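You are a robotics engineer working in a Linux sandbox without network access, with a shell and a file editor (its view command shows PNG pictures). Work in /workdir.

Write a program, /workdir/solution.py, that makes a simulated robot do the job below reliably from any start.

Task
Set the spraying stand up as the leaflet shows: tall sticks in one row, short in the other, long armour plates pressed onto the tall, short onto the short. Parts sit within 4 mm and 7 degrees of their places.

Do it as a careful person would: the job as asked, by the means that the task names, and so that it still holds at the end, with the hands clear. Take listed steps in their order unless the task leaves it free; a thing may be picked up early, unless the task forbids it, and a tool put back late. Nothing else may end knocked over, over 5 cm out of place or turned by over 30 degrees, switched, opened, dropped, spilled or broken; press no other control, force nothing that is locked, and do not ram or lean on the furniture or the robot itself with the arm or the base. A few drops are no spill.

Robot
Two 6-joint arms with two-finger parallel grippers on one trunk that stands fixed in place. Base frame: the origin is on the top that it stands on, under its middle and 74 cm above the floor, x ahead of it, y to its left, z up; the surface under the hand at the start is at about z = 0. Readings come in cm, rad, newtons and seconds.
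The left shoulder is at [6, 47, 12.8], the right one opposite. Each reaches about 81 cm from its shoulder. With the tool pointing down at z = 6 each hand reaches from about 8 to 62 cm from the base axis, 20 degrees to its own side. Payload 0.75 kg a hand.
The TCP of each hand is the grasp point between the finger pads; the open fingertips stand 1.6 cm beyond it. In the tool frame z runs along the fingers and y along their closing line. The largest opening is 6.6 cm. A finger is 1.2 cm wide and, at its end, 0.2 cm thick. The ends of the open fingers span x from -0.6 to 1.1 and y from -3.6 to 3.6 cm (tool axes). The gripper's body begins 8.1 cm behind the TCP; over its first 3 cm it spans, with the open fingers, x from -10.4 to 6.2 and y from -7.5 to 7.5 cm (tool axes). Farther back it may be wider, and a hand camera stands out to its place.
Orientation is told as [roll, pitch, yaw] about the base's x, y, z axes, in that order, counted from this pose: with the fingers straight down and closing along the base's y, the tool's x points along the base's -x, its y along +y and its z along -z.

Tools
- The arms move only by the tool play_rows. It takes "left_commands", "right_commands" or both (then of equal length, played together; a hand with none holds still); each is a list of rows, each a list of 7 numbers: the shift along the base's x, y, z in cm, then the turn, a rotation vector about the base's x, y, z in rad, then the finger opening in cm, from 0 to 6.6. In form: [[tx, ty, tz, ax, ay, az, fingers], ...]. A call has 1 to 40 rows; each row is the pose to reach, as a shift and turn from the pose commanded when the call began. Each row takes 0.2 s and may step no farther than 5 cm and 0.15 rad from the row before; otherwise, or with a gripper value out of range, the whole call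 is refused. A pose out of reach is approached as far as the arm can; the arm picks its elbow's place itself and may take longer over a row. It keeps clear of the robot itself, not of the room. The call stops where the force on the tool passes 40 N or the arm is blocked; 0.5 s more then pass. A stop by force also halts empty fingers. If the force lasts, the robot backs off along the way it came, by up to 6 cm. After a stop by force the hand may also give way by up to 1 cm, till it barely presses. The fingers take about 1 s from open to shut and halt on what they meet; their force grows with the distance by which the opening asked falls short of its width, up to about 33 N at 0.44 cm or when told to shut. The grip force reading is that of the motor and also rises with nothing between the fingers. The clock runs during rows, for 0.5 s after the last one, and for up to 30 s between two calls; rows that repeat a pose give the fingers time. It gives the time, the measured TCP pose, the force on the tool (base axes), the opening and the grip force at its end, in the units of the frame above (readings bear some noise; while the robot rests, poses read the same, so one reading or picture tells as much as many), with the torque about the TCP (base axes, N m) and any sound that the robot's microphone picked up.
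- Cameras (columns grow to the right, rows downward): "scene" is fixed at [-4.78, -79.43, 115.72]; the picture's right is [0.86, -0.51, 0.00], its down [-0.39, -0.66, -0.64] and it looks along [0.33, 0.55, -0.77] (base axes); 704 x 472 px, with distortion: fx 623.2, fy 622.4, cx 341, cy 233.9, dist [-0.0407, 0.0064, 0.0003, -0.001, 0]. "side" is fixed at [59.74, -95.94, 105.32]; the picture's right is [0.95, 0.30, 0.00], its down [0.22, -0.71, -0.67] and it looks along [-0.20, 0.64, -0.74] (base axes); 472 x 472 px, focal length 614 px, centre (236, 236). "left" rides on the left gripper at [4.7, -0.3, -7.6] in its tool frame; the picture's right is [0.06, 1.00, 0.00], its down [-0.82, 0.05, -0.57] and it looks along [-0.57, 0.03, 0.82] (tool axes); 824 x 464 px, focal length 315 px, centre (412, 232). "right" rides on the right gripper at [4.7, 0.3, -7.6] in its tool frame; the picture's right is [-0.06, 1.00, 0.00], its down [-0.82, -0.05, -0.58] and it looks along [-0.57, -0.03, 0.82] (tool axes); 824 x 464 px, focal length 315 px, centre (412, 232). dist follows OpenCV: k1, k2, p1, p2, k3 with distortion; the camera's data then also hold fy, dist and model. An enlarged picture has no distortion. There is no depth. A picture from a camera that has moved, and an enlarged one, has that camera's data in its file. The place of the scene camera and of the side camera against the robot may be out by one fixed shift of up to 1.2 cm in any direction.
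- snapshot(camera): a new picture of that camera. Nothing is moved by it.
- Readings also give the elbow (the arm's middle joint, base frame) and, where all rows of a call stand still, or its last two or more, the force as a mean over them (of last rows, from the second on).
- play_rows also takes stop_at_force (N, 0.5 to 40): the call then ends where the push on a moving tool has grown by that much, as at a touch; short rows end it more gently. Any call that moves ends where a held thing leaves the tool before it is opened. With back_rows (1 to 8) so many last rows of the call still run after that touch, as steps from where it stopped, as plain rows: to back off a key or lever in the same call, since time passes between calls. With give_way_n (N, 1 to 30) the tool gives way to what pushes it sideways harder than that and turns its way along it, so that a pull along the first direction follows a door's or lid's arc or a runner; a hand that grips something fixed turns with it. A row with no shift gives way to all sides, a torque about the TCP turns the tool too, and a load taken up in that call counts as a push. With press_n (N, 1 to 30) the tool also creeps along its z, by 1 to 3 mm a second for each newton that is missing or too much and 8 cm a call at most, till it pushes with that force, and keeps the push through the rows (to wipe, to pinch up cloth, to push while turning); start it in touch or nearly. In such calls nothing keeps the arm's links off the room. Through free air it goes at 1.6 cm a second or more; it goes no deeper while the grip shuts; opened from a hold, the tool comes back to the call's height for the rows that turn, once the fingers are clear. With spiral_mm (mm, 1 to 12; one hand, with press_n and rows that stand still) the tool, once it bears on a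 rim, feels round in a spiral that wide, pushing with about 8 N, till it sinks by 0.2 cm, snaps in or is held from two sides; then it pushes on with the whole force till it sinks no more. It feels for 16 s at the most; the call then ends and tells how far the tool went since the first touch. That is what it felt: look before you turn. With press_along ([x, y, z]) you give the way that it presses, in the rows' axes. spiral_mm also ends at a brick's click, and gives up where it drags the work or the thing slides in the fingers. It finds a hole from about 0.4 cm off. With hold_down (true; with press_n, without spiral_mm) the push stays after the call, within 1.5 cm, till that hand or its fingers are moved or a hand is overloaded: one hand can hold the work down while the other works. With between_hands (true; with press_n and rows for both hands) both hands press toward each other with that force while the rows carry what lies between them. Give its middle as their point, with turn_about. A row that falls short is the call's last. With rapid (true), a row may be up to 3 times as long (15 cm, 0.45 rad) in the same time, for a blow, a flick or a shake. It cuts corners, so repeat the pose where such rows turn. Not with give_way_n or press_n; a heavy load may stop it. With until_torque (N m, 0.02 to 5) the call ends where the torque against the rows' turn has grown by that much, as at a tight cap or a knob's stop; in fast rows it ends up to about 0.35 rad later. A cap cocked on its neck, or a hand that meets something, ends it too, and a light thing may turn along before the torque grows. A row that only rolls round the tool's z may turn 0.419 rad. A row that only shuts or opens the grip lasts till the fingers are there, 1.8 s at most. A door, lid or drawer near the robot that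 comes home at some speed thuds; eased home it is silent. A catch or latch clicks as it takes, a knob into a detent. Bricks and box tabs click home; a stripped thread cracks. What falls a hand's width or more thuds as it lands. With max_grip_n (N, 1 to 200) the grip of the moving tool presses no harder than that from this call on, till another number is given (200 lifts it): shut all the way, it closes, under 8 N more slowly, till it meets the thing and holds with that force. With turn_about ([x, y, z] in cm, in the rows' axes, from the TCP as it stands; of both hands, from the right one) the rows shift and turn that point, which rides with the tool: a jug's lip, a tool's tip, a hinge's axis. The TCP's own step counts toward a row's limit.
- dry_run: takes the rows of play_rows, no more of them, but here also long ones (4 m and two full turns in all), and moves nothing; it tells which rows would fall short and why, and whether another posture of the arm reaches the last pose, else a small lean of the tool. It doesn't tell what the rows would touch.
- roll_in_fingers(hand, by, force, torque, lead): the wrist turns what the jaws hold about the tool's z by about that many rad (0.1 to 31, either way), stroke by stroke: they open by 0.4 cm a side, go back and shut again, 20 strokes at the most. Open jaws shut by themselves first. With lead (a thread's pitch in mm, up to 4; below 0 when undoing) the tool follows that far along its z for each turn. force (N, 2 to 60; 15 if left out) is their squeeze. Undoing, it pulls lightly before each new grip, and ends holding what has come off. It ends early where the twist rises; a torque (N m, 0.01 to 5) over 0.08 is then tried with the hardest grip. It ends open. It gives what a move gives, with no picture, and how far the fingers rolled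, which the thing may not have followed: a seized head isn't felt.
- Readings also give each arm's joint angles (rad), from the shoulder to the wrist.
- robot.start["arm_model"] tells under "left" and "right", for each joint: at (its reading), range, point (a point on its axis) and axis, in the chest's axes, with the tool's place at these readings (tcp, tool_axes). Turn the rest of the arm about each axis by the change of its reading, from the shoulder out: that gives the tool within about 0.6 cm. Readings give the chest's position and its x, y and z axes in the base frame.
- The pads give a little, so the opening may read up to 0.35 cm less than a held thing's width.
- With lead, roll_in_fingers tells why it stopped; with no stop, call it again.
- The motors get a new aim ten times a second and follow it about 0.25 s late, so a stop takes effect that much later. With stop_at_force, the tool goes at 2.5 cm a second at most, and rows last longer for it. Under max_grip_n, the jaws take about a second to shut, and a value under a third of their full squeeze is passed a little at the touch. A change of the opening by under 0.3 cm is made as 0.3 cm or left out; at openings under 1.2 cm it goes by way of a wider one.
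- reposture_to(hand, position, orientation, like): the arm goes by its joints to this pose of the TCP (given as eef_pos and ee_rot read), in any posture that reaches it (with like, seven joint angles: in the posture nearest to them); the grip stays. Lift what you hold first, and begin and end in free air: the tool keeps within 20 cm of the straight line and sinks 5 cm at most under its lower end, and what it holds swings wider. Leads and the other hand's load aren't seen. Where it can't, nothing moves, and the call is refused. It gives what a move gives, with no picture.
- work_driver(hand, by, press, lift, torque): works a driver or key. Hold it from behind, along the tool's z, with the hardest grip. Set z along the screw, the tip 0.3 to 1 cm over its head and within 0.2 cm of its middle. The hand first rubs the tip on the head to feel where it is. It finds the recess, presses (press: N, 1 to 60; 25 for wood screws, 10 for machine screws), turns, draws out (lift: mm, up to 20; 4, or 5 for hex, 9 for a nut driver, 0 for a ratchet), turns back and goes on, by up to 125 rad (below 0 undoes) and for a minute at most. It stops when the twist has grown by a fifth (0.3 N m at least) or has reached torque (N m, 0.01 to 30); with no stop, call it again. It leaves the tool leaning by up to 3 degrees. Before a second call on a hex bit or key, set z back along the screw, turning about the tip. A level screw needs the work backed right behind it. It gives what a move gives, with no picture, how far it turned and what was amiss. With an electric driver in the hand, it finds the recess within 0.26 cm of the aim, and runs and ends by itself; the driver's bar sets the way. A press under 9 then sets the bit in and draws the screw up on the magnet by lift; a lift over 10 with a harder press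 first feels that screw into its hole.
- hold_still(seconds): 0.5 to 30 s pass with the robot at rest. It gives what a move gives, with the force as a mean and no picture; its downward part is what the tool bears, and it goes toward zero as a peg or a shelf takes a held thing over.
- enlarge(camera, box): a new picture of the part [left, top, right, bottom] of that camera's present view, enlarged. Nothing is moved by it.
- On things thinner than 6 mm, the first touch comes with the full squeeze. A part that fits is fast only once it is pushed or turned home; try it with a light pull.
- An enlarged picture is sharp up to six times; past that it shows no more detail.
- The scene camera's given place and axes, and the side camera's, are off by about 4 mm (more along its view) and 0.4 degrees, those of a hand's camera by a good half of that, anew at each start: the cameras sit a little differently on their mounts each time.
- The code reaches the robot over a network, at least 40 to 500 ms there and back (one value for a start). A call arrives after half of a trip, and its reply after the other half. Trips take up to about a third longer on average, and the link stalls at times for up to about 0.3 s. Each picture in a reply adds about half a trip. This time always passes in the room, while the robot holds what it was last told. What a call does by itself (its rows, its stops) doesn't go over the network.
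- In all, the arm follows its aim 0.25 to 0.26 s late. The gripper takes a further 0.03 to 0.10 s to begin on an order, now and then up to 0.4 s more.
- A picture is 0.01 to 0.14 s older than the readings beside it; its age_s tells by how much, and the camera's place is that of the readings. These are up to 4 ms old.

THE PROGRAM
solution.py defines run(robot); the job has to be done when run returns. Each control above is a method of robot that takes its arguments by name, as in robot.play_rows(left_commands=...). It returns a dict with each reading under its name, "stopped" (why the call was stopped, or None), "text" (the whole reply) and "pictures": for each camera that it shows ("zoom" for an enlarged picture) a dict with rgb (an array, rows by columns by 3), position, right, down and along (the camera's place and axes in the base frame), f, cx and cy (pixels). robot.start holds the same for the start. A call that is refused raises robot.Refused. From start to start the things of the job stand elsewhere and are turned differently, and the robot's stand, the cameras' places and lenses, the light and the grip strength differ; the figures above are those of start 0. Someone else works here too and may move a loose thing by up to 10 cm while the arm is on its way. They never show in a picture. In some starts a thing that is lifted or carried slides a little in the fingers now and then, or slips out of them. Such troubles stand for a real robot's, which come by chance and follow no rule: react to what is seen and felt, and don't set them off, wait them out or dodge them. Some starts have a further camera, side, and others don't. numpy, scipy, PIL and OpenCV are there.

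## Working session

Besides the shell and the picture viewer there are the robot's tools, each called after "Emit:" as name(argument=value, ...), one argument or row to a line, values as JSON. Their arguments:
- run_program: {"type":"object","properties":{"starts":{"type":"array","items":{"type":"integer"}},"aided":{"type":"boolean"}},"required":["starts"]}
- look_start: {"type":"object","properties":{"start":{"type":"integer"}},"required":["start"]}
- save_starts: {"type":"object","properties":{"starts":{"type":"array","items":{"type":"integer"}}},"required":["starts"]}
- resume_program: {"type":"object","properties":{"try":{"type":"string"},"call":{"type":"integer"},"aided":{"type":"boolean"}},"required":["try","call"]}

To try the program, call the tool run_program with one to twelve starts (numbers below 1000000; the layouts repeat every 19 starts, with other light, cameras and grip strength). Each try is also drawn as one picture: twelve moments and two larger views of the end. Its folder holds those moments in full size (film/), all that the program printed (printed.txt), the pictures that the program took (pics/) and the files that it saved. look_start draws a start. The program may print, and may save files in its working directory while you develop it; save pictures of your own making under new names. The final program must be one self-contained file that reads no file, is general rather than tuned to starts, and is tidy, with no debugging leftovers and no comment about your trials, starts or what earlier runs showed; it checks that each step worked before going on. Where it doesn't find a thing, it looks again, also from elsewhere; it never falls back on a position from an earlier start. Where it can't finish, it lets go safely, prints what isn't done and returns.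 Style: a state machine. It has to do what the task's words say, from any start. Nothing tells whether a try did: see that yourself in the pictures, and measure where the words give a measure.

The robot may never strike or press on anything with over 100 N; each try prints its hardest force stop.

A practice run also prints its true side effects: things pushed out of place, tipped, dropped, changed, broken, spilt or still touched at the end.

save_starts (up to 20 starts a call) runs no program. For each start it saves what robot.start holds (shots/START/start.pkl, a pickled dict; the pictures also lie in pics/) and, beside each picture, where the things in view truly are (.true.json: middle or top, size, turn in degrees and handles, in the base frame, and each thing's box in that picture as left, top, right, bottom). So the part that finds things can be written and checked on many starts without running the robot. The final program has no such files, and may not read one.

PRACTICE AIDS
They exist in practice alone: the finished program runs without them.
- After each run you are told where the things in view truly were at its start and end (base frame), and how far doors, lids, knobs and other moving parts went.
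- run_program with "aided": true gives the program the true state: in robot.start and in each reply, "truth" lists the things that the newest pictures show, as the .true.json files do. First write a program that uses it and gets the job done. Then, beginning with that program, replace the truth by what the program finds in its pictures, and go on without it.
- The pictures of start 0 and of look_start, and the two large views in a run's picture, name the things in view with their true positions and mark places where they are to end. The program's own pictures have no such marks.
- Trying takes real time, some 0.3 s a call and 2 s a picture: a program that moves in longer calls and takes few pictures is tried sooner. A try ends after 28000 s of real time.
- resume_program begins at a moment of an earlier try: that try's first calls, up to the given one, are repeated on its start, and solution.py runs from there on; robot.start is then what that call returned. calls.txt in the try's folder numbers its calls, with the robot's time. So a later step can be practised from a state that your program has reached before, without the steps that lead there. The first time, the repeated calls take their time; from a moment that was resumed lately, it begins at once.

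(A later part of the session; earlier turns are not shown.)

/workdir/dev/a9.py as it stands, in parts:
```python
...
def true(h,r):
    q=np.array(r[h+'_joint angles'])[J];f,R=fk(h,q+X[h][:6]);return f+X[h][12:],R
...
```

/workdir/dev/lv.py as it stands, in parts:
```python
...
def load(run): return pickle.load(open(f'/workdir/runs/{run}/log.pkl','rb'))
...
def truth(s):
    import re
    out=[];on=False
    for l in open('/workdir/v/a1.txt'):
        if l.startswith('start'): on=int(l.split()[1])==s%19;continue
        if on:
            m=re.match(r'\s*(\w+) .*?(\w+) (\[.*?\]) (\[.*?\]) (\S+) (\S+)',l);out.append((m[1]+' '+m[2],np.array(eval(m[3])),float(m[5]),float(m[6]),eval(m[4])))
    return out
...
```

```bash
cd /workdir; cat src/50_things.py src/60_world.py
```

```text
# ------------------------------------------------------------------- things

def enter_box(origin, rays, half):
    """How far along each ray a box is entered, inf for a miss; all in the box's axes."""
    rays = np.where(np.abs(rays) < 1e-9, 1e-9, rays)
    a, b = (-half - origin) / rays, (half - origin) / rays
    near, far = np.minimum(a, b).max(-1), np.maximum(a, b).min(-1)
    return np.where((near <= far) & (near > 0), near, np.inf)


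class Solids:
    """Boxes, each a pose and half sizes, to keep clear of and to hide things."""
    FAR = 3.0

    def __init__(self, boxes):
        self.boxes = [(T, np.asarray(half, float)) for T, half in boxes]

    def distance(self, points):
        """From each point to the nearest box, up to FAR; negative inside."""
        flat = points.reshape(-1, 3)
        low, high = flat.min(0) - self.FAR, flat.max(0) + self.FAR
        nearest = np.full(len(flat), self.FAR)
        for T, half in self.boxes:
            extent = np.abs(T[:3, :3]) @ half
            if np.all(T[:3, 3] + extent > low) and np.all(T[:3, 3] - extent < high):
                x, y, z = np.abs(T[:3, :3].T @ (flat - T[:3, 3]).T) - half[:, None]
                outside = np.sqrt(np.maximum(x, 0) ** 2 + np.maximum(y, 0) ** 2 + np.maximum(z, 0) ** 2)
                nearest = np.minimum(nearest, outside + np.minimum(np.maximum(np.maximum(x, y), z), 0))
        return nearest.reshape(points.shape[:-1])

    def hit(self, origin, rays):
        return np.min([enter_box((origin - T[:3, 3]) @ T[:3, :3], rays @ T[:3, :3], half)
                       for T, half in self.boxes], 0)

    def height(self, points):
        """The height of the topmost surface at these places."""
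        return 50 - self.hit(points * [1, 1, 0] + 50 * EZ, -EZ)


class Stick:
    """A painting stick along its z: peg, coloured body, collar, pointed pin."""
    RADIUS, PEG, COLLAR, PIN = 0.6, 1.6, 0.3, 1.0
    ATTITUDES = [rot(EY * 90 * DEG), rot(EY * -90 * DEG)]

    def __init__(self, name, length, colour):
        self.name, self.colour = name, colour
        self.half = np.array([self.RADIUS, self.RADIUS, length / 2])
        self.low, self.high = self.PEG - length / 2, length / 2 - self.PIN - self.COLLAR
        self.seat = -self.low
        self.core = segment(self.low * EZ, self.high * EZ, 0.5)[0]
        self.hull = np.vstack([circle(z * EZ, self.RADIUS, 8)[0] for z in (self.low, self.high)])

    def outline(self, eye):
        """Points on the coloured body's outline as seen from eye, their tangents and outward directions."""
        heading = np.arctan2(eye[1], eye[0])
        grazing = np.arccos(self.RADIUS / max(np.hypot(eye[0], eye[1]), self.RADIUS))
        pieces = []
        for angle in (heading - grazing, heading + grazing):
            outward = rot(EZ * angle) @ EX
            points, tangents = segment(self.low * EZ, self.high * EZ, 0.3)
            pieces.append((points + self.RADIUS * outward, tangents, np.tile(outward, (len(points), 1))))
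        for z, end in ((self.low, -1), (self.high, 1)):
            far_side = end < 0 and eye[2] < z
            outward = rot(np.outer(heading + np.pi * far_side + np.linspace(-1, 1, 7), EZ)) @ EX
            pieces.append((z * EZ + self.RADIUS * outward, np.cross(EZ, outward), np.tile(end * EZ, (7, 1))))
        return stacked(pieces)

    def mismatch(self, view, T):
        """Low where the body has its colour and the white collar is at the right end."""
        collar, peg = view.colour_at("grey", apply(T, np.outer([self.high + 0.2, self.low - 0.2], EZ)))
        return 1 - view.colour_at(self.colour, apply(T, self.core)).mean() + 0.3 * (1 - collar + peg)


class Plate:
    """An armour plate: a channel along its x, open towards -z, with a socket in its middle."""
    WALL = 0.2
    ATTITUDES = [rot(axis * angle * DEG) for axis, angle in
                 ((EX, 0), (EX, 90), (EX, -90), (EX, 180), (EY, 90), (EY, -90))]
    colour = "grey"

    def __init__(self, name, length, stick):
        self.name, self.stick = name, stick
        self.half = x, y, z = np.array([length / 2, 0.9, 0.65])
        self.seat = stick.seat + stick.high + stick.COLLAR + z
        self.hull = CORNERS * self.half
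        t = self.WALL / 2
        self.core = np.array([[a, b, z - t] for a in np.linspace(0.4 - x, x - 0.4, 5) for b in (-0.5, 0, 0.5)])
        self.pieces = Solids([(pose((0, 0, z - t)), (x, y, t)), (pose((0, y - t, 0)), (x, t, z)),
                              (pose((0, t - y, 0)), (x, t, z)), (pose((0, 0, -0.001)), (0.6, y - t, z))])
        inner, roof = y - self.WALL, z - self.WALL
        profile = np.array([[0, -y, z], [0, y, z], [0, y, -z], [0, inner, -z], [0, inner, roof],
                            [0, -inner, roof], [0, -inner, -z], [0, -y, -z]])
        normals = np.cross(EX, unit(np.roll(profile, -1, 0) - profile))
        lines = [(profile[k] - x * EX, profile[k] + x * EX, normals[k] + normals[k - 1]) for k in (0, 1, 2, 3, 6, 7)]
        lines += [(profile[k] + end, profile[(k + 1) % 8] + end, normals[k] + unit(end))
                  for k in range(8) for end in (x * EX, -x * EX)]
        self.edges = stacked((*segment(a, b, 0.25), np.tile(unit(outward), (len(segment(a, b, 0.25)[0]), 1)))
                             for a, b, outward in lines)

    def outline(self, eye):
        points, _, outward = self.edges
        beside = np.isinf(self.pieces.hit(eye, points + 0.03 * outward - eye))
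        return [column[beside] for column in self.edges]

    def mismatch(self, view, T):
        """Low where each outer face is evenly grey and nothing around the plate is."""
        step = max(1, int(view.scale_at(T[:3, 3]) / 10))
        grey, mat, wood, free = (view.masks[name][::step, ::step] / 255 for name in ("grey", "mat", "wood", "free"))
        light = np.log(view.rgb[::step, ::step, 1] / 256 + 8)
        eye, rays = apply(inv(T), view.eye), view.rays(view.pixel_grid(step)) @ T[:3, :3]
        depth = self.pieces.hit(eye, rays)
        covered = np.isfinite(depth)
        cost = np.where(covered, 0.3 + 0.7 * np.maximum(mat, wood), grey)
        on_face = np.abs(np.abs(eye + np.where(covered, depth, 0)[..., None] * rays) - self.half) < 1e-4
        for face in np.moveaxis(on_face, -1, 0) & covered & (free > 0):
            if face.any():
                uneven = ramp(np.abs(light[face] - np.median(light[face])), 0.05, 0.3)
                cost[face] = np.maximum(uneven, np.maximum(mat, wood)[face])
        return np.sum(cost * free) * (step / view.scale_at(T[:3, 3])) ** 2 / 8


TALL_STICK, SHORT_STICK = Stick("tall stick", 9.9, "red"), Stick("short stick", 6.9, "yellow")
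LONG_PLATE, SHORT_PLATE = Plate("long plate", 4.4, TALL_STICK), Plate("short plate", 3.0, SHORT_STICK)
# The leaflet's steps: each kind of part, and the holes of the stand that it goes to.
STEPS = {TALL_STICK: range(0, 4), LONG_PLATE: range(0, 4), SHORT_STICK: range(4, 8), SHORT_PLATE: range(4, 8)}


@dataclass(eq=False)
class Part:
    kind: object
    T: np.ndarray
    sights: list = field(default_factory=list)
    failures: int = 0

    @property
    def centre(self):
        return self.T[:3, 3]

    @property
    def upright(self):
        return self.T[2, 2] > np.cos(45 * DEG)


@dataclass
class Fit:
    """A part's fitted pose; seen and found are shares of its outline in the first view."""
    kind: object
    T: np.ndarray
    seen: float
    found: float


def fit_pose(kind, start, views, frame, sigma, reaches=(0.5, 0.25, 0.12)):
    """Fits a part's outline to the views; it may leave start by about sigma, told in the axes of frame."""
    R, step, T = frame[:3, :3], np.zeros(6), start
    seen = found = 0.0
    for reach in reaches:
        marks = []
        for view in views:
            local, tangents, outward = kind.outline(apply(inv(T), view.eye))
            use = view.shows(apply(T, local))
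            scale = view.scale_at(T[:3, 3])
            hits, normals, pixels = view.trace(apply(T, local[use]), tangents[use] @ T[:3, :3].T,
                                               outward[use] @ T[:3, :3].T, kind.colour, max(2, round(reach * scale)))
            marks.append((view, local[use][hits], normals, pixels, scale, use))
        for narrowing in (0.7, 0.4, 0.3):
            information, pull = np.diag(1 / np.square(sigma)), -step / np.square(sigma)
            for view, local, normals, pixels, scale, use in marks[::-1]:
                points = apply(T, local)
                misses = np.nan_to_num(np.sum((pixels - view.project(points)) * normals, 1), nan=99)
                G = np.nan_to_num(view.gradient(points, normals))
                A = np.c_[G @ R, np.cross(points - frame[:3, 3] - R @ step[:3], G) @ R]
                weighted = A.T * robust_weights(misses, max(narrowing * reach * scale, 1.5)) / (1 + 0.03 * scale) ** 2
                information, pull = information + weighted @ A, pull + weighted @ misses
                seen, found = use.mean(), np.sum(np.abs(misses) < 1 + 0.035 * scale) / max(use.sum(), 1)
            step = step + np.linalg.solve(information, pull)
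            T = nudged(frame, step) @ inv(frame) @ start
    return Fit(kind, T, seen, found)


def guesses_from_blob(view, blob, ground, kinds):
    """Resting poses that would give a blob about this outline, the likeliest first."""
    directions = circle(np.zeros(3), 1, 16)[0][:, :2]
    extent = (blob @ directions.T).max(0) + 0.5
    middle = (blob.min(0) + blob.max(0)) / 2
    turns = rot(np.outer(np.arange(0, 180, 6) * DEG, EZ))
    guesses = []
    for kind in kinds:
        for attitude in kind.ATTITUDES:
            z = ground + np.abs(attitude[2]) @ kind.half
            corners = view.project(kind.hull @ np.swapaxes(turns @ attitude, 1, 2) + view.on_level(middle, z))
            gaps = extent - (corners @ directions.T).max(1)
            shifts = gaps @ directions / 8
            errors = np.nan_to_num(np.abs(gaps - shifts @ directions.T).mean(1), nan=1e3)
            k = errors.argmin()
            T = pose(view.on_level(middle + shifts[k], z), turns[k] @ attitude)
            guesses.append((errors[k] / view.scale_at(T[:3, 3]), kind, T))
    return sorted(guesses, key=lambda guess: guess[0])


def find_rack(views, mat, kind):
    """The pose of the rack in which these sticks stand, or None."""
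    scale = 4
    low, high = mat[:2, 3] - MAT_HALF - 3, mat[:2, 3] + MAT_HALF + 3
    levels = RACK_TOP + np.linspace(0.6, kind.high - kind.low - 0.6, 4)
    votes = np.min([sum(top_view(view, kind.colour, z, low, high, scale) for view in views)
                    / (0.7 + sum(top_view(view, "free", z, low, high, scale) for view in views)) for z in levels], 0)
    votes = cv2.GaussianBlur(votes, (0, 0), 1.5)
    peaks = np.argwhere((votes > 0.25) & (votes == cv2.dilate(votes, np.ones((21, 21))))) / scale + low
    best = (0.0, None)
    for a, b in itertools.combinations(peaks, 2):
        if abs(np.linalg.norm(b - a) - np.ptp(RACK_HOLES[:, 1])) < 1:
            rack = flat_pose(*(a + b) / 2, np.arctan2(a[0] - b[0], b[1] - a[1]), RACK_TOP - RACK_HALF[2])
            score = sample(votes, (apply(rack, RACK_HOLES)[:, :2] - low)[:, ::-1] * scale).mean()
            best = max(best, (score, rack), key=lambda entry: entry[0])
    return best[1] if best[0] > 0.3 else None


def find_leaflet(views, mat):
    """The pose of the middle of the leaflet's foot, or None."""
    scale = 3
    low, high = mat[:2, 3] + [MAT_HALF[0] - 3, -55], mat[:2, 3] + [MAT_HALF[0] + 25, 55]
    paper, wood, blue, free = (sum(top_view(view, name, 0.3, low, high, scale) for view in views)
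                               for name in ("grey", "wood", "mat", "free"))
    contrast = (paper - 3 * wood - 3 * blue).clip(-free, free) / (free + 0.3)
    cells = np.moveaxis(np.mgrid[-36:37, -84:85], 0, -1) / scale
    best = (0.0, None)
    for yaw in np.arange(-15, 15.1, 0.5) * DEG:
        x, y = np.moveaxis(cells @ rot(EZ * yaw)[:2, :2], -1, 0)
        beyond = np.maximum(-x, np.abs(y) - LEAFLET_WIDTH / 2)
        kernel = np.clip(-beyond * scale, -1, 1) * (np.abs(beyond) < 2) * (x < 6)
        scores = cv2.filter2D(contrast, -1, kernel / np.abs(kernel).sum(), borderType=cv2.BORDER_CONSTANT)
        if scores.max() > best[0]:
            best = scores.max(), flat_pose(*(np.unravel_index(scores.argmax(), scores.shape) + low * scale) / scale, yaw)
    return best[1] if best[0] > 0.3 else None


# -------------------------------------------------------------------- world

class World:
    """What is known of the table: its fixtures, the loose parts and the parts on the stand."""
    TABLE_LOW, TABLE_HIGH = np.array([2.0, -58.0]), np.array([66.0, 58.0])
    ARM_BASE_HALF, MAST_HALF = (10.0, 10.0, 1.2), (5.0, 5.0, 3.0)

    def __init__(self, calibration, mat, shoulders):
        self.calibration, self.mat, self.shoulders = calibration, mat, shoulders
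        self.racks = {}
        self.leaflet = None
        self.loose = []
        self.mounted = {}

    def seat(self, kind, hole):
        """The pose in which a part belongs."""
        return self.calibration.stand @ flat_pose(*HOLES[hole, :2], 90 * DEG, STAND_TOP + kind.seat)

    def grounds(self):
        """The boxes on which parts can lie."""
        stand = self.calibration.stand
        boxes = [(pose((40, 0, -5)), (200, 200, 5)), (self.mat, (*MAT_HALF, MAT_TOP)), (stand, (*STAND_HALF, STAND_TOP))]
        for side in (-1, 1):
            boxes.append((stand @ pose((side * (STAND_HALF[0] + 0.6), 0, 1.3)), (0.6, 2.7, 0.6)))
            boxes.append((stand @ pose((0, side * (STAND_HALF[1] + 0.6), 1.3)), (2.7, 0.6, 0.6)))
        return boxes + [(rack, RACK_HALF) for rack in self.racks.values()]

    def _leaflet_card(self):
        """The leaflet's face; until it is found, one that may stand anywhere behind the mat."""
        foot = self.mat @ pose((MAT_HALF[0] + 2, 0, 0)) if self.leaflet is None else self.leaflet
        width = LEAFLET_WIDTH + (20 if self.leaflet is None else 1)
        slope = pose((0, 0, 0.5), rot(-EY * LEAFLET_SLOPE))
        return foot @ slope @ pose((LEAFLET_LENGTH / 2 - 0.5, 0, -1.5)), (LEAFLET_LENGTH / 2 + 0.5, width / 2, 1.5)

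    def fixtures(self):
        boxes = [self._leaflet_card(), (pose((0, 0, 3)), self.MAST_HALF), (pose((0, 0, 60)), (2.5, 2.5, 60))]
        for x, y, _ in self.shoulders:
            boxes += [(pose((x, y, 1.2)), self.ARM_BASE_HALF), (pose((x, y, 7)), (6, 6, 7))]
        return boxes

    def part_boxes(self, without=None):
        return ([(part.T, part.kind.half) for part in self.loose if part is not without]
                + [(self.seat(kind, hole), kind.half) for (kind, hole), part in self.mounted.items()
                   if part is not without])

    def solids(self, without=None):
        return Solids(self.grounds() + self.fixtures() + self.part_boxes(without))

    def sight(self, view, centre, radius, without=None):
        """The view cropped to a place, with all that stands before it masked out; None if out of the picture."""
        crop = view.cropped(centre, radius)
        if crop is not None:
            rays = unit(crop.rays(crop.pixel_grid(3)))
            depth = self.solids(without).hit(crop.eye, rays)
            nearer = depth < rays @ (centre - crop.eye)
            hidden = nearer & (crop.eye[2] + np.where(nearer, depth, 0) * rays[..., 2] > centre[2] - 0.2)
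            hidden = hidden.repeat(3, 0).repeat(3, 1)[:crop.rgb.shape[0], :crop.rgb.shape[1]]
            crop.masks["free"][hidden] = 0
        return crop

    def sight_of(self, view, part):
        """The same for a part; None unless most of it shows."""
        sight = self.sight(view, part.centre, max(np.linalg.norm(part.kind.half), 2.5) + 0.6, part)
        shown = sight is not None and sight.shows(apply(part.T, part.kind.core)).mean() > 0.7
        return sight if shown else None

    def fit_resting(self, kind, T, sights):
        """Fits a part that stands in a hole or lies on the ground."""
        centre = T[:3, 3]
        if isinstance(kind, Stick) and T[2, 2] > 0.9:
            ground = Solids(self.grounds()).height(centre)
            foot = pose((*centre[:2], ground))
            return fit_pose(kind, shifted(foot, kind.seat * EZ), sights, foot, (0.7, 0.7, 0.1, DEG, DEG, 1e-3))
        heights = Solids(self.grounds()).height(apply(T, CORNERS * (kind.half + 0.1)))
        up = T[:3, np.abs(T[2, :3]).argmax()] if isinstance(kind, Plate) else EZ - T[2, 2] * T[:3, 2]
        up = unit(up * np.sign(up[2]))
        if np.ptp(heights) > 0.1:
            return fit_pose(kind, T, sights, pose(centre), (2, 2, 0.3, 12 * DEG, 12 * DEG, 0.5),
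                            (0.5, 0.4, 0.25, 0.12))
        R = rot(np.cross(up, EZ) / np.sinc(angle_between(up, EZ) / np.pi)) @ T[:3, :3]
        z = heights[0] + (np.abs(R[2]) @ kind.half if isinstance(kind, Plate) else kind.RADIUS)
        level = pose((*centre[:2], z), R)
        return fit_pose(kind, level, sights, pose(level[:3, 3]), (2, 2, 0.04, 0.7 * DEG, 0.7 * DEG, 0.5))

    def _best_fit(self, guesses, sights):
        fits = [self.fit_resting(kind, T, sights) for kind, T in guesses]
        weights = np.array([min(sight.scale_at(fits[0].T[:3, 3]), 20) for sight in sights]) ** 2
        return min(fits, key=lambda fit: np.average([fit.kind.mismatch(sight, fit.T) for sight in sights],
                                                    weights=weights) - 0.3 * fit.found)

    def _blobs(self, view, colour, without=None):
        """Outlines of the patches of this colour that nothing known accounts for, and the ground under each."""
        known = view.blank()
        for T, half in [self._leaflet_card()] + self.part_boxes(without):
            view.silhouette(apply(T, np.mgrid[-1:1:9j, -1:1:9j, -1:1:2j].reshape(3, -1).T * half), known)
        for hole in apply(self.calibration.stand, HOLES):
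            view.silhouette(circle(hole, RING_RADIUS + 0.1, 10)[0], known)
        patches = (view.masks[colour] & view.masks["free"] & ~grown(known, 1) > 127).astype(np.uint8)
        grounds = Solids([(shifted(T, 0.6 * EZ), half) for T, half in self.grounds()])
        for contour in cv2.findContours(grown(grown(patches, -1), 1), cv2.RETR_EXTERNAL, cv2.CHAIN_APPROX_NONE)[0]:
            blob = contour[:, 0].astype(float)
            ray = view.rays(blob.mean(0))
            if ray[2] > -0.3 * np.linalg.norm(ray):
                continue
            point = view.eye + grounds.hit(view.eye, ray) * ray
            scale = view.scale_at(point)
            if (scale > 6 and 1.2 < cv2.contourArea(contour) / scale ** 2 < 22
                    and np.all(point[:2] > self.TABLE_LOW) and np.all(point[:2] < self.TABLE_HIGH)):
                yield blob, point

    def _guesses(self, view, blob, point, colour):
        kinds = [kind for kind in STEPS if kind.colour == colour]
        guesses = guesses_from_blob(view, blob, float(Solids(self.grounds()).height(point)), kinds)
        return [(kind, T) for error, kind, T in guesses if error < min(guesses[0][0] + 0.1, 0.35)][:8]

    @staticmethod
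    def _credible(fit, sight):
        core = apply(fit.T, fit.kind.core)
        return fit.seen > 0.55 and fit.found > 0.55 and sight.colour_at(fit.kind.colour, core).mean() > 0.4

    def study(self, part, view):
        """Judges anew what a loose part is and how it lies; tells whether the view bears it out."""
        sight = self.sight_of(view, part)
        if sight is None:
            return False
        guesses = [(part.kind, part.T)]
        if isinstance(part.kind, Plate) or not part.upright:
            for blob, point in self._blobs(view, part.kind.colour, part):
                if np.linalg.norm(point - part.centre) < 2:
                    guesses += self._guesses(view, blob, point, part.kind.colour)
        sights = [sight] + part.sights
        fit = self._best_fit(guesses, sights)
        if not self._credible(fit, sight) and part.sights:
            sights = [sight]
            fit = self._best_fit(guesses, sights)
        if not self._credible(fit, sight):
            return False
        part.kind, part.T = fit.kind, fit.T
        part.sights = sights[:1] + sorted(sights[1:], key=lambda old: -old.scale_at(part.centre))[:2]
        return True

    def scan(self, view):
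        """Drops the loose parts that are gone, refines those that show well and adds new ones."""
        for part in list(self.loose):
            sight = self.sight_of(view, part)
            if sight is None or sight.scale_at(part.centre) < 6:
                continue
            scales = [old.scale_at(part.centre) for old in part.sights]
            if sight.colour_at(part.kind.colour, apply(part.T, part.kind.core)).mean() < 0.15:
                self.loose.remove(part)
            elif len(scales) < 2 or sight.scale_at(part.centre) > 1.5 * max(scales):
                self.study(part, view)
        for kind, rack in self.racks.items():
            for hole in apply(rack, RACK_HOLES):
                self._add_standing(view, kind, hole)
        for colour in ("red", "yellow", "grey"):
            for blob, point in list(self._blobs(view, colour)):
                guesses = self._guesses(view, blob, point, colour)
                sight = self.sight(view, point, 3.0 if colour == "grey" else 6.0) if guesses else None
                if sight is not None:
                    self._add(self._best_fit(guesses, [sight]), sight)

    def _add_standing(self, view, kind, hole):
        part = Part(kind, pose(hole + kind.seat * EZ))
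        if all(np.linalg.norm(other.centre - part.centre) > 2 for other in self.loose):
            sight = self.sight_of(view, part)
            if sight is not None and sight.colour_at(kind.colour, apply(part.T, kind.core)).mean() > 0.8:
                self._add(self.fit_resting(kind, part.T, [sight]), sight)

    def _add(self, fit, sight):
        apart = Solids(self.part_boxes() + self.fixtures()).distance(apply(fit.T, fit.kind.core)).min() > -0.1
        if apart and self._credible(fit, sight):
            self.loose.append(Part(fit.kind, fit.T, [sight]))
```

```bash
cd /workdir; cat dev/x0.py dev/x1.py dev/x3r.py dev/lv.py dev/a22.py
```

```text
import pickle,time
np.set_printoptions(precision=2,suppress=True,linewidth=200)
class Spy:
    def __init__(s,robot): s.r=robot; s.calls=[]; s.start=robot.start; s.Refused=robot.Refused
    def __getattr__(s,n):
        f=getattr(s.r,n)
        def g(**k):
            r=f(**k); s.calls.append((n,k,{a:b for a,b in r.items() if a!='pictures'},list(r.get('pictures',{})))); return r
        return g
    def dump(s): pickle.dump(s.calls,open('calls.pkl','wb'))

import pickle,time
np.set_printoptions(precision=2,suppress=True,linewidth=200)
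class Rig:
    def __init__(s,robot):
        s.robot=robot;st=robot.start;s.log=[]
        s.bal={c:white_balance(p['rgb']) for c,p in st['pictures'].items()}
        s.mat=find_mat([View(st['pictures'][c],s.bal[c]) for c in('scene','side') if c in s.bal])
        s.cal=Calibration(('left','right'),np.r_[s.mat[:2,3],0])
        s.arms={h:Arm(robot,h,s.cal) for h in('left','right')}
        s.loc=Locator(s.cal,s.mat)
    def look(s,arm,tag=''):
        p=s.robot.snapshot(camera=arm.name)['pictures'][arm.name]
        v=View(p,s.bal[arm.name]);T0=arm.tool;t=time.time();n=s.loc.locate(arm,v)
        d=offset(T0,arm.tool)
        if n<60: print(tag,arm.name,'marks',n,'jump',d[:3],d[3:]/DEG,round(time.time()-t,1))
        s.log.append(dict(tag=tag,arm=arm.name,p=p,T=v.T,tool=v.tool,q=arm.q,opening=arm.opening,stand=s.cal.stand,mat=s.mat,bal=s.bal[arm.name]))
        return v
    def go(s,arm,p,yaw,lean,**kw):
        arm.move([arm.joints_for(pose(p,tool_rotation(yaw*DEG,lean*DEG)))],**kw)
    def calib(s):
        m=s.mat[:3,3]
        for h,a in s.arms.items():
            s.go(a,m+[0,a.side*37,25],-90*a.side,-10)
        for h,a in s.arms.items():
            vs=[s.look(a)]
            for dp,yaw,lean in(([-8,25,22],0,-15),([-10,20,20],-180,-5),([4,17,20],-70,5),([-6,22,17],-45,20),([6,32,20],40,0)):
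                s.go(a,m+np.array(dp)*[1,a.side,1],yaw*a.side,lean);vs.append(s.look(a))
            if not s.loc.stand_known:
                st=find_stand(vs,s.mat);print('stand',st-np.r_[m[:2],0]);s.cal.x[:3]=st;s.loc.stand_known=True

            s.go(a,[22,a.side*40,26],0,0)
    def save(s): pickle.dump(s.log,open('log.pkl','wb'))
    def zoom(s,arm,centre,half,tag):
        v=s.look(arm);c=v.project(np.array(centre,float));h=half*v.f/np.linalg.norm(v.T[:3,3]-centre)
        try: p=s.robot.enlarge(camera=arm.name,box=[int(x) for x in (max(0,c[0]-h),max(0,c[1]-h),min(823,c[0]+h),min(463,c[1]+h))])['pictures']['zoom']
        except Exception as e: print('zoom',e);return
        s.log.append(dict(tag=tag,arm=arm.name,p=p,T=v.T@inv(camera_pose(s.log[-1]['p']))@camera_pose(p),tool=v.tool,opening=arm.opening,bal=s.bal[arm.name]))
        cv2.imwrite(tag+'.png',p['rgb'][:,:,::-1])
    def lookat(s,arm,target,heading,pitch,dist):
        d=np.array([np.cos(heading*DEG)*np.cos(pitch*DEG),np.sin(heading*DEG)*np.cos(pitch*DEG),-np.sin(pitch*DEG)])
        r=unit(np.cross(d,EZ));C=pose(np.array(target)-dist*d,np.array([r,np.cross(d,r),d]).T)
        C=C@pose((0,0,0),rot(EX*-10*DEG));T=C@inv(arm.camera_in_tool());q=arm.joints_for(T);print('lookat',T[:3,3],arm.kin.comfort(q))
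        arm.move([q],speed=3)
def exact_mat(g):
    m=np.round(g.mat[:2,3]/5)*5+[0.35,0];g.mat=g.loc.mat=flat_pose(*m,0)
def tr(r,name):
    return [(np.array(t['middle']),t.get('turn')) for t in r['truth'] if name in t['name']]
def extra(r):
    return [l for l in r['text'].split('\n') if not l.startswith(('t:','left','right','chest'))]
def descend(a,S,goal,n,step=0.2,lim=1.0):
    T=a.tool
    for k in range(1,n):
        c=a.q+a.slack;P=a.kin.forward(c)
        st=a.play(a.kin.inverse(np.array([shifted(P,[0,0,-step])]*2)))
        print(k,(a.tool@S)[:3,3]-goal,a.force,a.opening,extra(a.reply))
        if st or (a.tool[2,3]-(T[2,3]-step*k))>lim: break
KP=np.array([43,265,227,10.4,37.1,10.4])
def push(a,S,goal,forces,lim=0.8,cb=None):
    q0=a.q.copy();z0=(a.tool@S)[2,3]
    T,P,A=a.kin.chain(q0);Jv=np.cross(A,apply(T,S[:3,3])-P)
    for F in forces:
        tau=Jv@(-EZ*F)/100;dz=(a.tool@S)[2,3]-z0
        qb=a.kin.inverse(shifted(T,[0,0,dz]))
        c=qb+tau/KP+np.tanh(tau/KP/a.FRICTION)*a.FRICTION
        c0=a.q+a.slack;st=a.play(np.array([(c+c0)/2,c,c]))
        print(F,(a.tool@S)[:3,3]-goal,rotvec(a.kin.forward(a.q)[:3,:3]@T[:3,:3].T)/DEG,a.force,a.opening,extra(a.reply))
        if cb: cb(F)
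        if st or abs((a.tool@S)[2,3]-z0)>lim: break
def relax(a):
    a.play(a._eased(a.q+a.slack,a.q,1.5))
KP=np.array([90,280,340,60,220,50])
def push(a,S,goal,forces,lim=0.8,cb=None):
    q0=a.q.copy();p0=(a.tool@S)[:3,3];fix=np.zeros(3)
    T,P,A=a.kin.chain(q0);Jv=np.cross(A,apply(T,S[:3,3])-P)
    for F in forces:
        tau=Jv@(-EZ*F)/100;d=(a.tool@S)[:3,3]-p0;fix=fix-0.5*d*[1,1,0]
        qb=a.kin.inverse(shifted(T,fix+[0,0,d[2]]))
        c=qb+tau/KP+np.tanh(tau/KP/a.FRICTION)*a.FRICTION
        c0=a.q+a.slack;st=a.play(np.array([(c+c0)/2,c,c]))
        print(F,(a.tool@S)[:3,3]-goal,rotvec(a.kin.forward(a.q)[:3,:3]@T[:3,:3].T)/DEG,a.force,extra(a.reply))
        if cb: cb(F)
        if st or abs((a.tool@S)[2,3]-p0[2])>lim or extra(a.reply): return True
def run(robot):
    robot=Spy(robot);g=Rig(robot);exact_mat(g)
    try:
        g.calib();a=g.arms['left'];b=g.arms['right'];m=g.mat[:3,3]
        R=tool_rotation(-50*DEG,25*DEG);G=np.array([0.15,0,0.7]);p=np.array([44,19,8.8])
        T=pose(p-R@G,R);pre=shifted(T,-R[:,2]*5)
        a.move([a.joints_for(shifted(pre,[0,0,6])),a.joints_for(pre)],grip=3.5,speed=3);g.look(a)
        a.move(a.line(T),speed=1);a.trim(G,p,EZ)
        a.set_grip(0,4);S=inv(a.tool)@pose([44,19,1.1]);g.look(a,'held')
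        hole=apply(g.cal.stand,HOLES[2])
        a.move(a.line(shifted(a.tool,[0,0,5])),speed=2)
        a.move(a.line(pose(hole+[0,0,3])@inv(S)),speed=2)
        a.move(a.line(pose(hole+[0,0,0.5])@inv(S)),speed=1);g.look(a,'near');print('trim',a.trim(S[:3,3],hole,EZ))
        a.move(a.line(shifted(a.tool,[0,0,-1.7])),speed=0.5)
        push(a,S,hole,[3,6]);relax(a)
        a.set_grip(3,4);a.move(a.line(shifted(a.tool,-R[:,2]*7)),speed=2)
        R=tool_rotation(-42*DEG,25*DEG);G=np.array([0.15,0,0.9]);p=np.array([22.7,22.3,1.75])
        T=pose(p-R@G,R);pre=shifted(T,[0,0,4])
        a.move([a.joints_for(shifted(pre,[0,0,12])),a.joints_for(pre)],grip=4,speed=3);g.look(a)
        a.move(a.line(T),speed=1);a.trim(G,p,EZ)
        a.set_grip(0,4);S=inv(a.tool)@flat_pose(22.7,22.3,-42*DEG,2.1)
        a.move(a.line(shifted(a.tool,[0,0,15])),speed=2)
        top=hole+[0,0,8.3]
        g.go(b,top+[0,-10,2],90,45)
        a.move([a.joints_for(flat_pose(*top[:2],-90*DEG,top[2]+5)@inv(S))],speed=3);g.look(a)
        a.move(a.line(flat_pose(*top[:2],-90*DEG,top[2]+1.8)@inv(S)),speed=1);g.look(a,'near2');print('trim',a.trim(S[:3,3],top,EZ))
        a.move(a.line(shifted(a.tool,[0,0,-1.0])),speed=0.5)
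        for k,F in enumerate((7,11,15,19,23)):
            done=push(a,S,top,[3,F/2+1,F-2,F,F],1.0);relax(a);g.zoom(b,top,1.8,f'za{k}')
            T=a.tool;a.move(a.line(shifted(T,[0,0,0.6])),speed=0.5);print('lift',(a.tool@S)[:3,3]-top,a.force,extra(a.reply));g.zoom(b,top,1.8,f'zb{k}')
            a.move(a.line(shifted(T,[0,0,0.1])),speed=0.5)
            if done: break
        a.set_grip(4,4);a.move(a.line(shifted(a.tool,[0,0,6])),speed=2);g.zoom(b,top,1.5,'z4')
    finally: g.save();robot.dump()
import pickle,numpy as np,sys,cv2,json,time
sys.path.insert(0,'/workdir/dev')
from lib import *
np.set_printoptions(precision=2,suppress=True,linewidth=200)
def mkview(e):
    v=View(e['p'],e['bal']);v.T=e['T'];v.tool=e['tool'];v.raw=e['p']['rgb'];v.tag=e.get('tag','');v.e=e
    if e['p']['f']<400: v.hide_fingers(e['opening'])
    return v
def load(run): return pickle.load(open(f'/workdir/runs/{run}/log.pkl','rb'))
def sheet(ims,n=2,scale=1,name='z'):
    ims=list(ims)
    while len(ims)%n: ims.append(ims[0]*0)
    im=np.vstack([np.hstack(ims[i:i+n]) for i in range(0,len(ims),n)])
    if scale!=1: im=cv2.resize(im,None,fx=scale,fy=scale,interpolation=cv2.INTER_AREA)
    cv2.imwrite(f'/workdir/v/{name}.png',im[:,:,::-1])
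def drawbox(im,v,T,half,col=(0,255,0),k=1,o=(0,0)):
    import itertools
    C=np.array(list(itertools.product((-1,1),repeat=3)))
    for i in range(8):
        for j in range(i):
            if np.abs(C[i]-C[j]).sum()==2:
                p=(v.project(apply(T,np.linspace(C[i],C[j],12)*half))-o+0.5)*k-0.5;p=p[np.isfinite(p).all(1)&(np.abs(p)<5000).all(1)]
                if len(p)>1: cv2.polylines(im,[(p*16).astype(np.int32)],False,col,1,cv2.LINE_AA,4)
def truth(s):
    import re
    out=[];on=False
    for l in open('/workdir/v/a1.txt'):
        if l.startswith('start'): on=int(l.split()[1])==s%19;continue
        if on:
            m=re.match(r'\s*(\w+) .*?(\w+) (\[.*?\]) (\[.*?\]) (\S+) (\S+)',l);out.append((m[1]+' '+m[2],np.array(eval(m[3])),float(m[5]),float(m[6]),eval(m[4])))
    return out
def mkworld(L):
    S=L[-1]['stand'];cal=Calibration(('left','right'),np.r_[S[:2,3],np.arctan2(S[1,0],S[0,0])])
    return World(cal,L[0]['mat'],[(6,47,0),(6,-47,0)])
from lv import *
for run,s in(('012_start3',3),('007_start0',0),('005_start9',9)):
    L=load(run)[:12];V=[mkview(e) for e in L];w=mkworld(L);t=time.time()
    for k in(TALL_STICK,SHORT_STICK): w.racks[k]=find_rack(V,w.mat,k);print(w.racks[k][:2,3]-w.mat[:2,3],w.racks[k][1,0])
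    w.leaflet=find_leaflet(V,w.mat);print(w.leaflet[:2,3]-w.mat[:2,3],w.leaflet[1,0]/DEG,time.time()-t)
    for v in V: t=time.time();w.scan(v);print(len(w.loose),round(time.time()-t,1),end=' | ')
    print()
    Tr=truth(s);off=np.r_[np.mean([t[1][:2] for t in Tr if 'stick' in t[0]],0)-np.mean([r[:2,3] for r in w.racks.values()],0),0]
    for p in w.loose:
        t=min(Tr,key=lambda t:np.linalg.norm(t[1]-off-p.centre))
        print(p.kind.name,t[0],p.centre,p.centre+off-t[1],p.T[2,:3],round(np.arctan2(p.T[1,0],p.T[0,0])/DEG%180),t[2]%180,t[3],len(p.sights))
```

```bash
cd /workdir; ls runs; head -40 v/a1.txt; cat start0/pics/000_scene.json | head -30; nproc; free -m
```

```text
002_start0
003_start0
004_start0
004_start19
005_start0
005_start3
005_start9
006_start0
006_start3
007_start0
008_start3
009_start3
010_start3
011_start3
012_start3
start 0 ['scene', 'right', 'left', 'side'] [33.21, 11.79, 22.5] [34.92, -22.87, 24.94] [-0.01, 0.01, 12.8] [6.0, 47.0, 0.0] [6.0, -47.0, 0.0] [ -4.78 -79.43 115.72] (472, 704, 3) 623.2 (464, 824, 3) 314.8
    long bent armour plate [15.6, -7.0, 0.7] [4.4, 1.8, 1.3] -141.0 0 [0.0, 1.3]
    long bent armour plate [25.6, 23.4, 1.5] [4.4, 1.8, 1.3] 119.0 0 [0.8, 2.1]
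    long bent armour plate [35.1, 4.6, 1.5] [4.4, 1.8, 1.3] -14.0 0 [0.8, 2.1]
    long bent armour plate [48.5, 31.5, 1.0] [4.4, 1.8, 1.3] -19.0 30 [0.0, 2.0]
    short bent armour plate [23.2, -6.7, 1.5] [3.0, 1.8, 1.3] 99.0 0 [0.8, 2.1]
    short bent armour plate [27.6, -32.7, 1.5] [3.0, 1.8, 1.3] 81.0 0 [0.8, 2.1]
    short bent armour plate [38.7, -24.5, 1.5] [3.0, 1.8, 1.3] 83.0 0 [0.8, 2.1]
    short bent armour plate [46.2, -48.2, 1.5] [3.0, 1.8, 1.3] 133.0 0 [0.8, 2.1]
    short painting stick [44.0, -44.0, 4.6] [1.2, 1.2, 6.9] -90.0 0 [1.1, 8.0]
    short painting stick [44.0, -39.0, 4.6] [1.2, 1.2, 6.9] -90.0 0 [1.1, 8.0]
    short painting stick [44.0, -34.0, 4.6] [1.2, 1.2, 6.9] -90.0 0 [1.1, 8.0]
    short painting stick [44.0, -29.0, 4.6] [1.2, 1.2, 6.9] -90.0 0 [1.1, 8.0]
    tall painting stick [44.0, 9.0, 6.1] [1.2, 1.2, 9.9] -90.0 0 [1.1, 11.0]
    tall painting stick [44.0, 14.0, 6.1] [1.2, 1.2, 9.9] -90.0 0 [1.1, 11.0]
    tall painting stick [44.0, 19.0, 6.1] [1.2, 1.2, 9.9] -90.0 0 [1.1, 11.0]
    tall painting stick [44.0, 24.0, 6.1] [1.2, 1.2, 9.9] -90.0 0 [1.1, 11.0]
start 1 ['scene', 'right', 'left', 'side'] [34.58, 6.7, 24.51] [31.23, -16.4, 22.6] [0.01, -0.0, 12.8] [6.0, 47.0, 0.0] [6.0, -47.0, 0.0] [ 61.81 -59.32  79.2 ] (472, 704, 3) 465.9 (464, 824, 3) 314.8
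    long bent armour plate [19.0, -15.4, 1.1] [4.4, 1.8, 1.3] -20.0 12 [0.0, 2.3]
    long bent armour plate [29.9, 9.1, 1.5] [4.4, 1.8, 1.3] 1.0 0 [0.8, 2.1]
    long bent armour plate [36.6, 22.6, 1.5] [4.4, 1.8, 1.3] -140.0 0 [0.8, 2.1]
    long bent armour plate [39.4, 10.6, 1.5] [4.4, 1.8, 1.3] -24.0 0 [0.8, 2.1]
    short bent armour plate [23.0, -36.0, 1.5] [3.0, 1.8, 1.3] 29.0 0 [0.8, 2.1]
    short bent armour plate [23.4, -22.9, 1.5] [3.0, 1.8, 1.3] -75.0 0 [0.8, 2.1]
    short bent armour plate [30.9, -42.6, 1.5] [3.0, 1.8, 1.3] -150.0 0 [0.8, 2.1]
    short bent armour plate [40.9, -22.0, 1.5] [3.0, 1.8, 1.3] 89.0 0 [0.8, 2.1]
    short painting stick [44.0, -39.0, 4.6] [1.2, 1.2, 6.9] -90.0 0 [1.1, 8.0]
    short painting stick [44.0, -34.0, 4.6] [1.2, 1.2, 6.9] -90.0 0 [1.1, 8.0]
    short painting stick [44.0, -29.0, 4.6] [1.2, 1.2, 6.9] -90.0 0 [1.1, 8.0]
    short painting stick [44.0, -24.0, 4.6] [1.2, 1.2, 6.9] -90.0 0 [1.1, 8.0]
    tall painting stick [44.0, 14.0, 6.1] [1.2, 1.2, 9.9] -90.0 0 [1.1, 11.0]
    tall painting stick [44.0, 19.0, 6.1] [1.2, 1.2, 9.9] -90.0 0 [1.1, 11.0]
    tall painting stick [44.0, 24.0, 6.1] [1.2, 1.2, 9.9] -90.0 0 [1.1, 11.0]
    tall painting stick [44.0, 29.0, 6.1] [1.2, 1.2, 9.9] -90.0 0 [1.1, 11.0]
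start 2 ['scene', 'right', 'left', 'side'] [32.47, 13.9, 27.45] [32.43, -14.01, 27.05] [0.0, 0.01, 12.8] [6.0, 47.0, 0.0] [6.0, -47.0, 0.0] [  24.01 -109.2   150.31] (472, 704, 3) 623.2 (464, 824, 3) 314.8
    long bent armour plate [21.2, 9.3, 1.5] [4.4, 1.8, 1.3] 76.0 0 [0.8, 2.1]
    long bent armour plate [25.2, 26.9, 1.5] [4.4, 1.8, 1.3] -85.0 0 [0.8, 2.1]
    long bent armour plate [31.5, 5.7, 1.5] [4.4, 1.8, 1.3] -90.0 0 [0.8, 2.1]
    long bent armour plate [42.5, 36.6, 1.0] [4.4, 1.8, 1.3] 13.0 26 [0.0, 2.0]
    short bent armour plate [17.2, -32.3, 0.7] [3.0, 1.8, 1.3] -89.0 0 [0.0, 1.3]
{"position": [-4.78, -79.43, 115.72], "right": [0.8592, -0.5117, 0.0], "down": [-0.3937, -0.661, -0.6388], "along": [0.3269, 0.5489, -0.7693], "f": 623.2, "cx": 341.0, "cy": 233.9, "fy": 622.4, "dist": [-0.0407, 0.0064, 0.0003, -0.001, 0], "model": "radial", "age_s": 0.091}2
               total        used        free      shared  buff/cache   available
Mem:            3984         311        3554          13         336        3672
Swap:              0           0           0
```

View /workdir/start0/pics/000_scene.png

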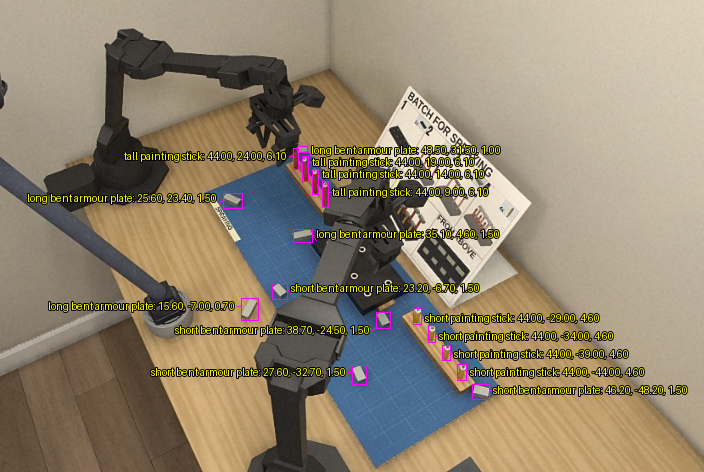

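View /workdir/start0/pics/000_left.png

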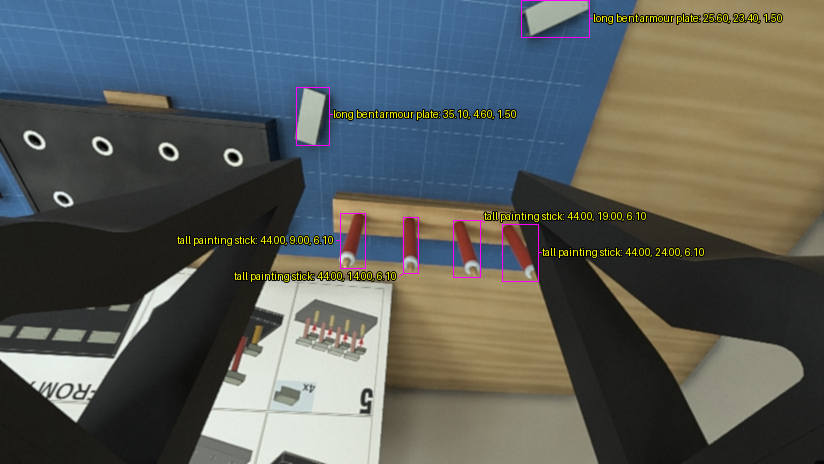

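```bash
cd /workdir; cat > dev/b1.py <<'E'
from lv import *
for s in range(19):
    T=truth(s);tall=[t[1] for t in T if t[0]=='tall stick'];short=[t[1] for t in T if t[0]=='short stick']
    print(s,'tall',np.mean(tall,0)[:2],len(tall),'short',np.mean(short,0)[:2],len(short),' '.join(f"{t[0][0]}({t[1][0]:.0f},{t[1][1]:.0f},{t[1][2]:.1f};{t[2]:.0f}{'/%d'%t[3] if t[3] else ''})" for t in T if 'plate' in t[0]))
E
python3 dev/b1.py; ls shots/0 shots/0/pics; python3 - <<'E'
import json
d=json.load(open('/workdir/shots/9/pics/000_scene.true.json'))
print(json.dumps(d)[:2500])
E
```

```text
0 tall [44.  16.5] 4 short [ 44.  -36.5] 4 l(16,-7,0.7;-141) l(26,23,1.5;119) l(35,5,1.5;-14) l(48,32,1.0;-19/30) s(23,-7,1.5;99) s(28,-33,1.5;81) s(39,-24,1.5;83) s(46,-48,1.5;133)
1 tall [44.  21.5] 4 short [ 44.  -31.5] 4 l(19,-15,1.1;-20/12) l(30,9,1.5;1) l(37,23,1.5;-140) l(39,11,1.5;-24) s(23,-36,1.5;29) s(23,-23,1.5;-75) s(31,-43,1.5;-150) s(41,-22,1.5;89)
2 tall [44.  21.5] 4 short [ 44.  -31.5] 4 l(21,9,1.5;76) l(25,27,1.5;-85) l(32,6,1.5;-90) l(42,37,1.0;13/26) s(17,-32,0.7;-89) s(24,-8,1.5;-27) s(46,-19,1.5;-40) s(52,-45,0.7;114)
3 tall [44.  26.5] 4 short [ 44.  -26.5] 4 l(23,22,1.5;138) l(27,1,1.5;35) l(32,38,1.5;63) l(48,16,1.5;71) s(24,-25,1.5;-17) s(26,9,1.5;76) s(44,-15,1.5;-143) s(52,-30,1.0;-89/29)
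4 tall [44.  21.5] 4 short [ 44.  -31.5] 4 l(24,12,1.5;-68) l(25,31,1.5;-83) l(48,29,1.5;-104) l(49,10,1.5;17) s(21,-30,1.5;-22) s(21,-11,1.5;87) s(32,0,1.5;-25) s(48,-40,1.5;-4)
5 tall [39.  26.5] 4 short [ 39.  -26.5] 4 l(22,37,1.5;17) l(25,0,1.5;-59) l(47,18,0.9;73/90) l(47,38,0.9;110/90) s(18,6,1.5;-161) s(22,-30,1.5;-146) s(27,-16,1.5;-110) s(44,-39,1.5;174)
6 tall [39.  26.5] 4 short [ 39.  -26.5] 4 l(17,16,1.5;-46) l(23,8,1.5;-118) l(26,-9,1.5;150) l(27,39,1.5;-12) s(14,-24,0.7;74) s(23,-20,1.5;-138) s(26,-34,1.5;84) s(26,-1,1.5;69)
7 tall [44.  26.5] 4 short [ 44.  -26.5] 4 l(22,17,1.5;123) l(28,-9,1.5;-151) l(39,16,1.5;111) l(53,28,0.9;-116/90) s(25,-1,1.5;-122) s(30,-23,1.5;-44) s(32,-1,1.5;-16) s(43,-41,1.2;-117/20)
8 tall [44.  21.5] 4 short [ 44.  -31.5] 4 l(24,-2,1.5;-36) l(27,8,1.5;126) l(40,35,1.5;-123) l(48,16,1.5;-170) s(25,-12,1.5;-105) s(29,-36,1.5;-48) s(31,1,1.5;-11) s(37,-32,1.5;-120)
9 tall [39.  26.5] 4 short [ 39.  -26.5] 4 l(23,5,1.5;25) l(24,-8,1.5;-18) l(30,32,1.5;99) l(35,19,1.5;-111) s(14,-31,0.9;88/90) s(22,-21,1.5;-46) s(44,-42,0.7;7) s(47,-2,0.9;-51/90)
10 tall [44.  26.5] 4 short [ 44.  -26.5] 4 l(24,34,1.5;123) l(26,-2,1.5;62) l(39,18,1.5;8) l(52,38,1.0;119/30) s(24,-20,1.5;17) s(28,-34,1.5;45) s(34,-35,1.5;-155) s(36,-20,1.5;171)
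11 tall [44.  26.5] 4 short [ 44.  -26.5] 4 l(19,-1,1.2;-6/13) l(23,24,1.5;-173) l(39,17,1.5;84) l(52,38,1.2;149/13) s(19,-7,0.9;74/90) s(24,-31,1.5;-177) s(44,-14,1.5;171) s(44,-38,1.5;-47)
12 tall [39.  26.5] 4 short [ 39.  -26.5] 4 l(8,14,0.7;-43) l(14,-3,1.2;44/15) l(34,15,1.5;25) l(47,41,0.7;-90) s(19,-34,1.5;110) s(20,-10,1.5;131) s(35,-30,1.5;-151) s(44,-19,1.5;24)
13 tall [39.  26.5] 4 short [ 39.  -26.5] 4 l(18,19,1.5;11) l(19,3,1.5;47) l(28,10,1.5;-90) l(29,39,1.5;61) s(16,-30,1.5;150) s(24,-7,1.5;-124) s(37,-39,1.5;-68) s(43,-15,1.5;-16)
14 tall [44.  26.5] 4 short [ 44.  -26.5] 4 l(23,-9,1.5;20) l(28,30,1.5;125) l(37,39,1.5;-25) l(50,12,1.5;90) s(15,-22,0.7;167) s(21,-2,1.5;168) s(39,-39,1.5;-106) s(44,-15,1.5;19)
15 tall [44.  21.5] 4 short [ 44.  -31.5] 4 l(15,11,0.7;29) l(27,-16,1.5;-99) l(49,23,1.5;70) l(50,15,1.5;157) s(14,-4,0.7;-17) s(17,-30,0.7;35) s(32,-19,1.5;68) s(41,-30,1.5;-111)
16 tall [44.  21.5] 4 short [ 44.  -31.5] 4 l(18,-14,0.7;177) l(27,-7,1.5;-142) l(30,33,1.5;161) l(31,-2,1.5;13) s(20,-34,1.3;-54/25) s(21,-1,1.5;-41) s(33,-16,1.5;142) s(50,-43,1.5;-17)
17 tall [44.  16.5] 4 short [ 44.  -36.5] 4 l(25,-2,1.5;-89) l(30,-12,1.5;22) l(35,11,1.5;46) l(40,21,1.5;168) s(20,-16,1.1;-171/19) s(24,-41,1.5;172) s(35,-47,1.5;169) s(48,-27,1.5;128)
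18 tall [44.  26.5] 4 short [ 44.  -26.5] 4 l(13,6,0.7;149) l(15,-5,0.7;108) l(32,21,1.5;-11) l(40,26,1.5;-93) s(20,-28,1.3;147/22) s(26,-0,1.5;59) s(33,-31,1.5;11) s(39,16,1.5;17)
shots/0:
pics
start.pkl

shots/0/pics:
000_left.json
000_left.png
000_left.true.json
000_right.json
000_right.png
000_right.true.json
000_scene.json
000_scene.png
000_scene.true.json
000_side.json
000_side.png
000_side.true.json
{"time_s": 0.0, "things": [{"name": "tall painting stick", "centre": [39.0, 19.0, 6.1], "size": [1.2, 1.2, 9.9], "yaw": -90.0, "tilt": 0, "foot_top_z": [1.1, 11.0], "box": [370, 163, 376, 194]}, {"name": "tall painting stick", "centre": [39.0, 24.0, 6.1], "size": [1.2, 1.2, 9.9], "yaw": -90.0, "tilt": 0, "foot_top_z": [1.1, 11.0], "box": [367, 154, 373, 184]}, {"name": "tall painting stick", "centre": [39.0, 29.0, 6.1], "size": [1.2, 1.2, 9.9], "yaw": -90.0, "tilt": 0, "foot_top_z": [1.1, 11.0], "box": [365, 144, 371, 174]}, {"name": "tall painting stick", "centre": [39.0, 34.0, 6.1], "size": [1.2, 1.2, 9.9], "yaw": -90.0, "tilt": 0, "foot_top_z": [1.1, 11.0], "box": [363, 135, 368, 164]}, {"name": "short painting stick", "centre": [39.0, -19.0, 4.6], "size": [1.2, 1.2, 6.9], "yaw": -90.0, "tilt": 0, "foot_top_z": [1.1, 8.0], "box": [395, 274, 402, 297]}, {"name": "short painting stick", "centre": [39.0, -24.0, 4.6], "size": [1.2, 1.2, 6.9], "yaw": -90.0, "tilt": 0, "foot_top_z": [1.1, 8.0], "box": [399, 291, 406, 314]}, {"name": "short painting stick", "centre": [39.0, -29.0, 4.6], "size": [1.2, 1.2, 6.9], "yaw": -90.0, "tilt": 0, "foot_top_z": [1.1, 8.0], "box": [404, 309, 411, 332]}, {"name": "short painting stick", "centre": [39.0, -34.0, 4.6], "size": [1.2, 1.2, 6.9], "yaw": -90.0, "tilt": 0, "foot_top_z": [1.1, 8.0], "box": [408, 328, 417, 353]}, {"name": "long bent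 armour plate", "centre": [35.1, 18.8, 1.5], "size": [4.4, 1.8, 1.3], "yaw": -111.0, "tilt": 0, "foot_top_z": [0.8, 2.1], "box": [351, 192, 362, 207]}, {"name": "long bent armour plate", "centre": [30.2, 31.9, 1.5], "size": [4.4, 1.8, 1.3], "yaw": 99.0, "tilt": 0, "foot_top_z": [0.8, 2.1], "box": [327, 168, 333, 180]}, {"name": "long bent armour plate", "centre": [23.8, -8.5, 1.5], "size": [4.4, 1.8, 1.3], "yaw": -18.0, "tilt": 0, "foot_top_z": [0.8, 2.1], "box": [306, 264, 329, 277]}, {"name": "long bent armour plate", "centre": [23.3, 4.7, 1.5], "size": [4.4, 1.8, 1.3], "yaw": 25.0, "tilt": 0, "foot_top_z": [0.8, 2.1], "box": [301, 228, 322, 242]}, {"name": "short bent armour plate", "centre": [47.0, -1.7, 0.9], "size": [3.0, 1.8, 1.3], "yaw": -51.0, "tilt": 90, "foot_top_z": [0.0, 1.8], "box": [413, 241, 428, 255]}, {"name": "short bent armour plate", "centre": [44.2, -41.5, 0.7], "size": [3.0, 1.8, 1.3], "yaw": 7.0, "tilt": 0, "foot_top_z": [0.0, 1.3], "box": [439, 381, 460, 397]}, {"name": "short bent armour plate", "centre": [21.5, -21.3, 1.5], "size": [3.0, 1.8, 1.3], "yaw": -46.0, 
```

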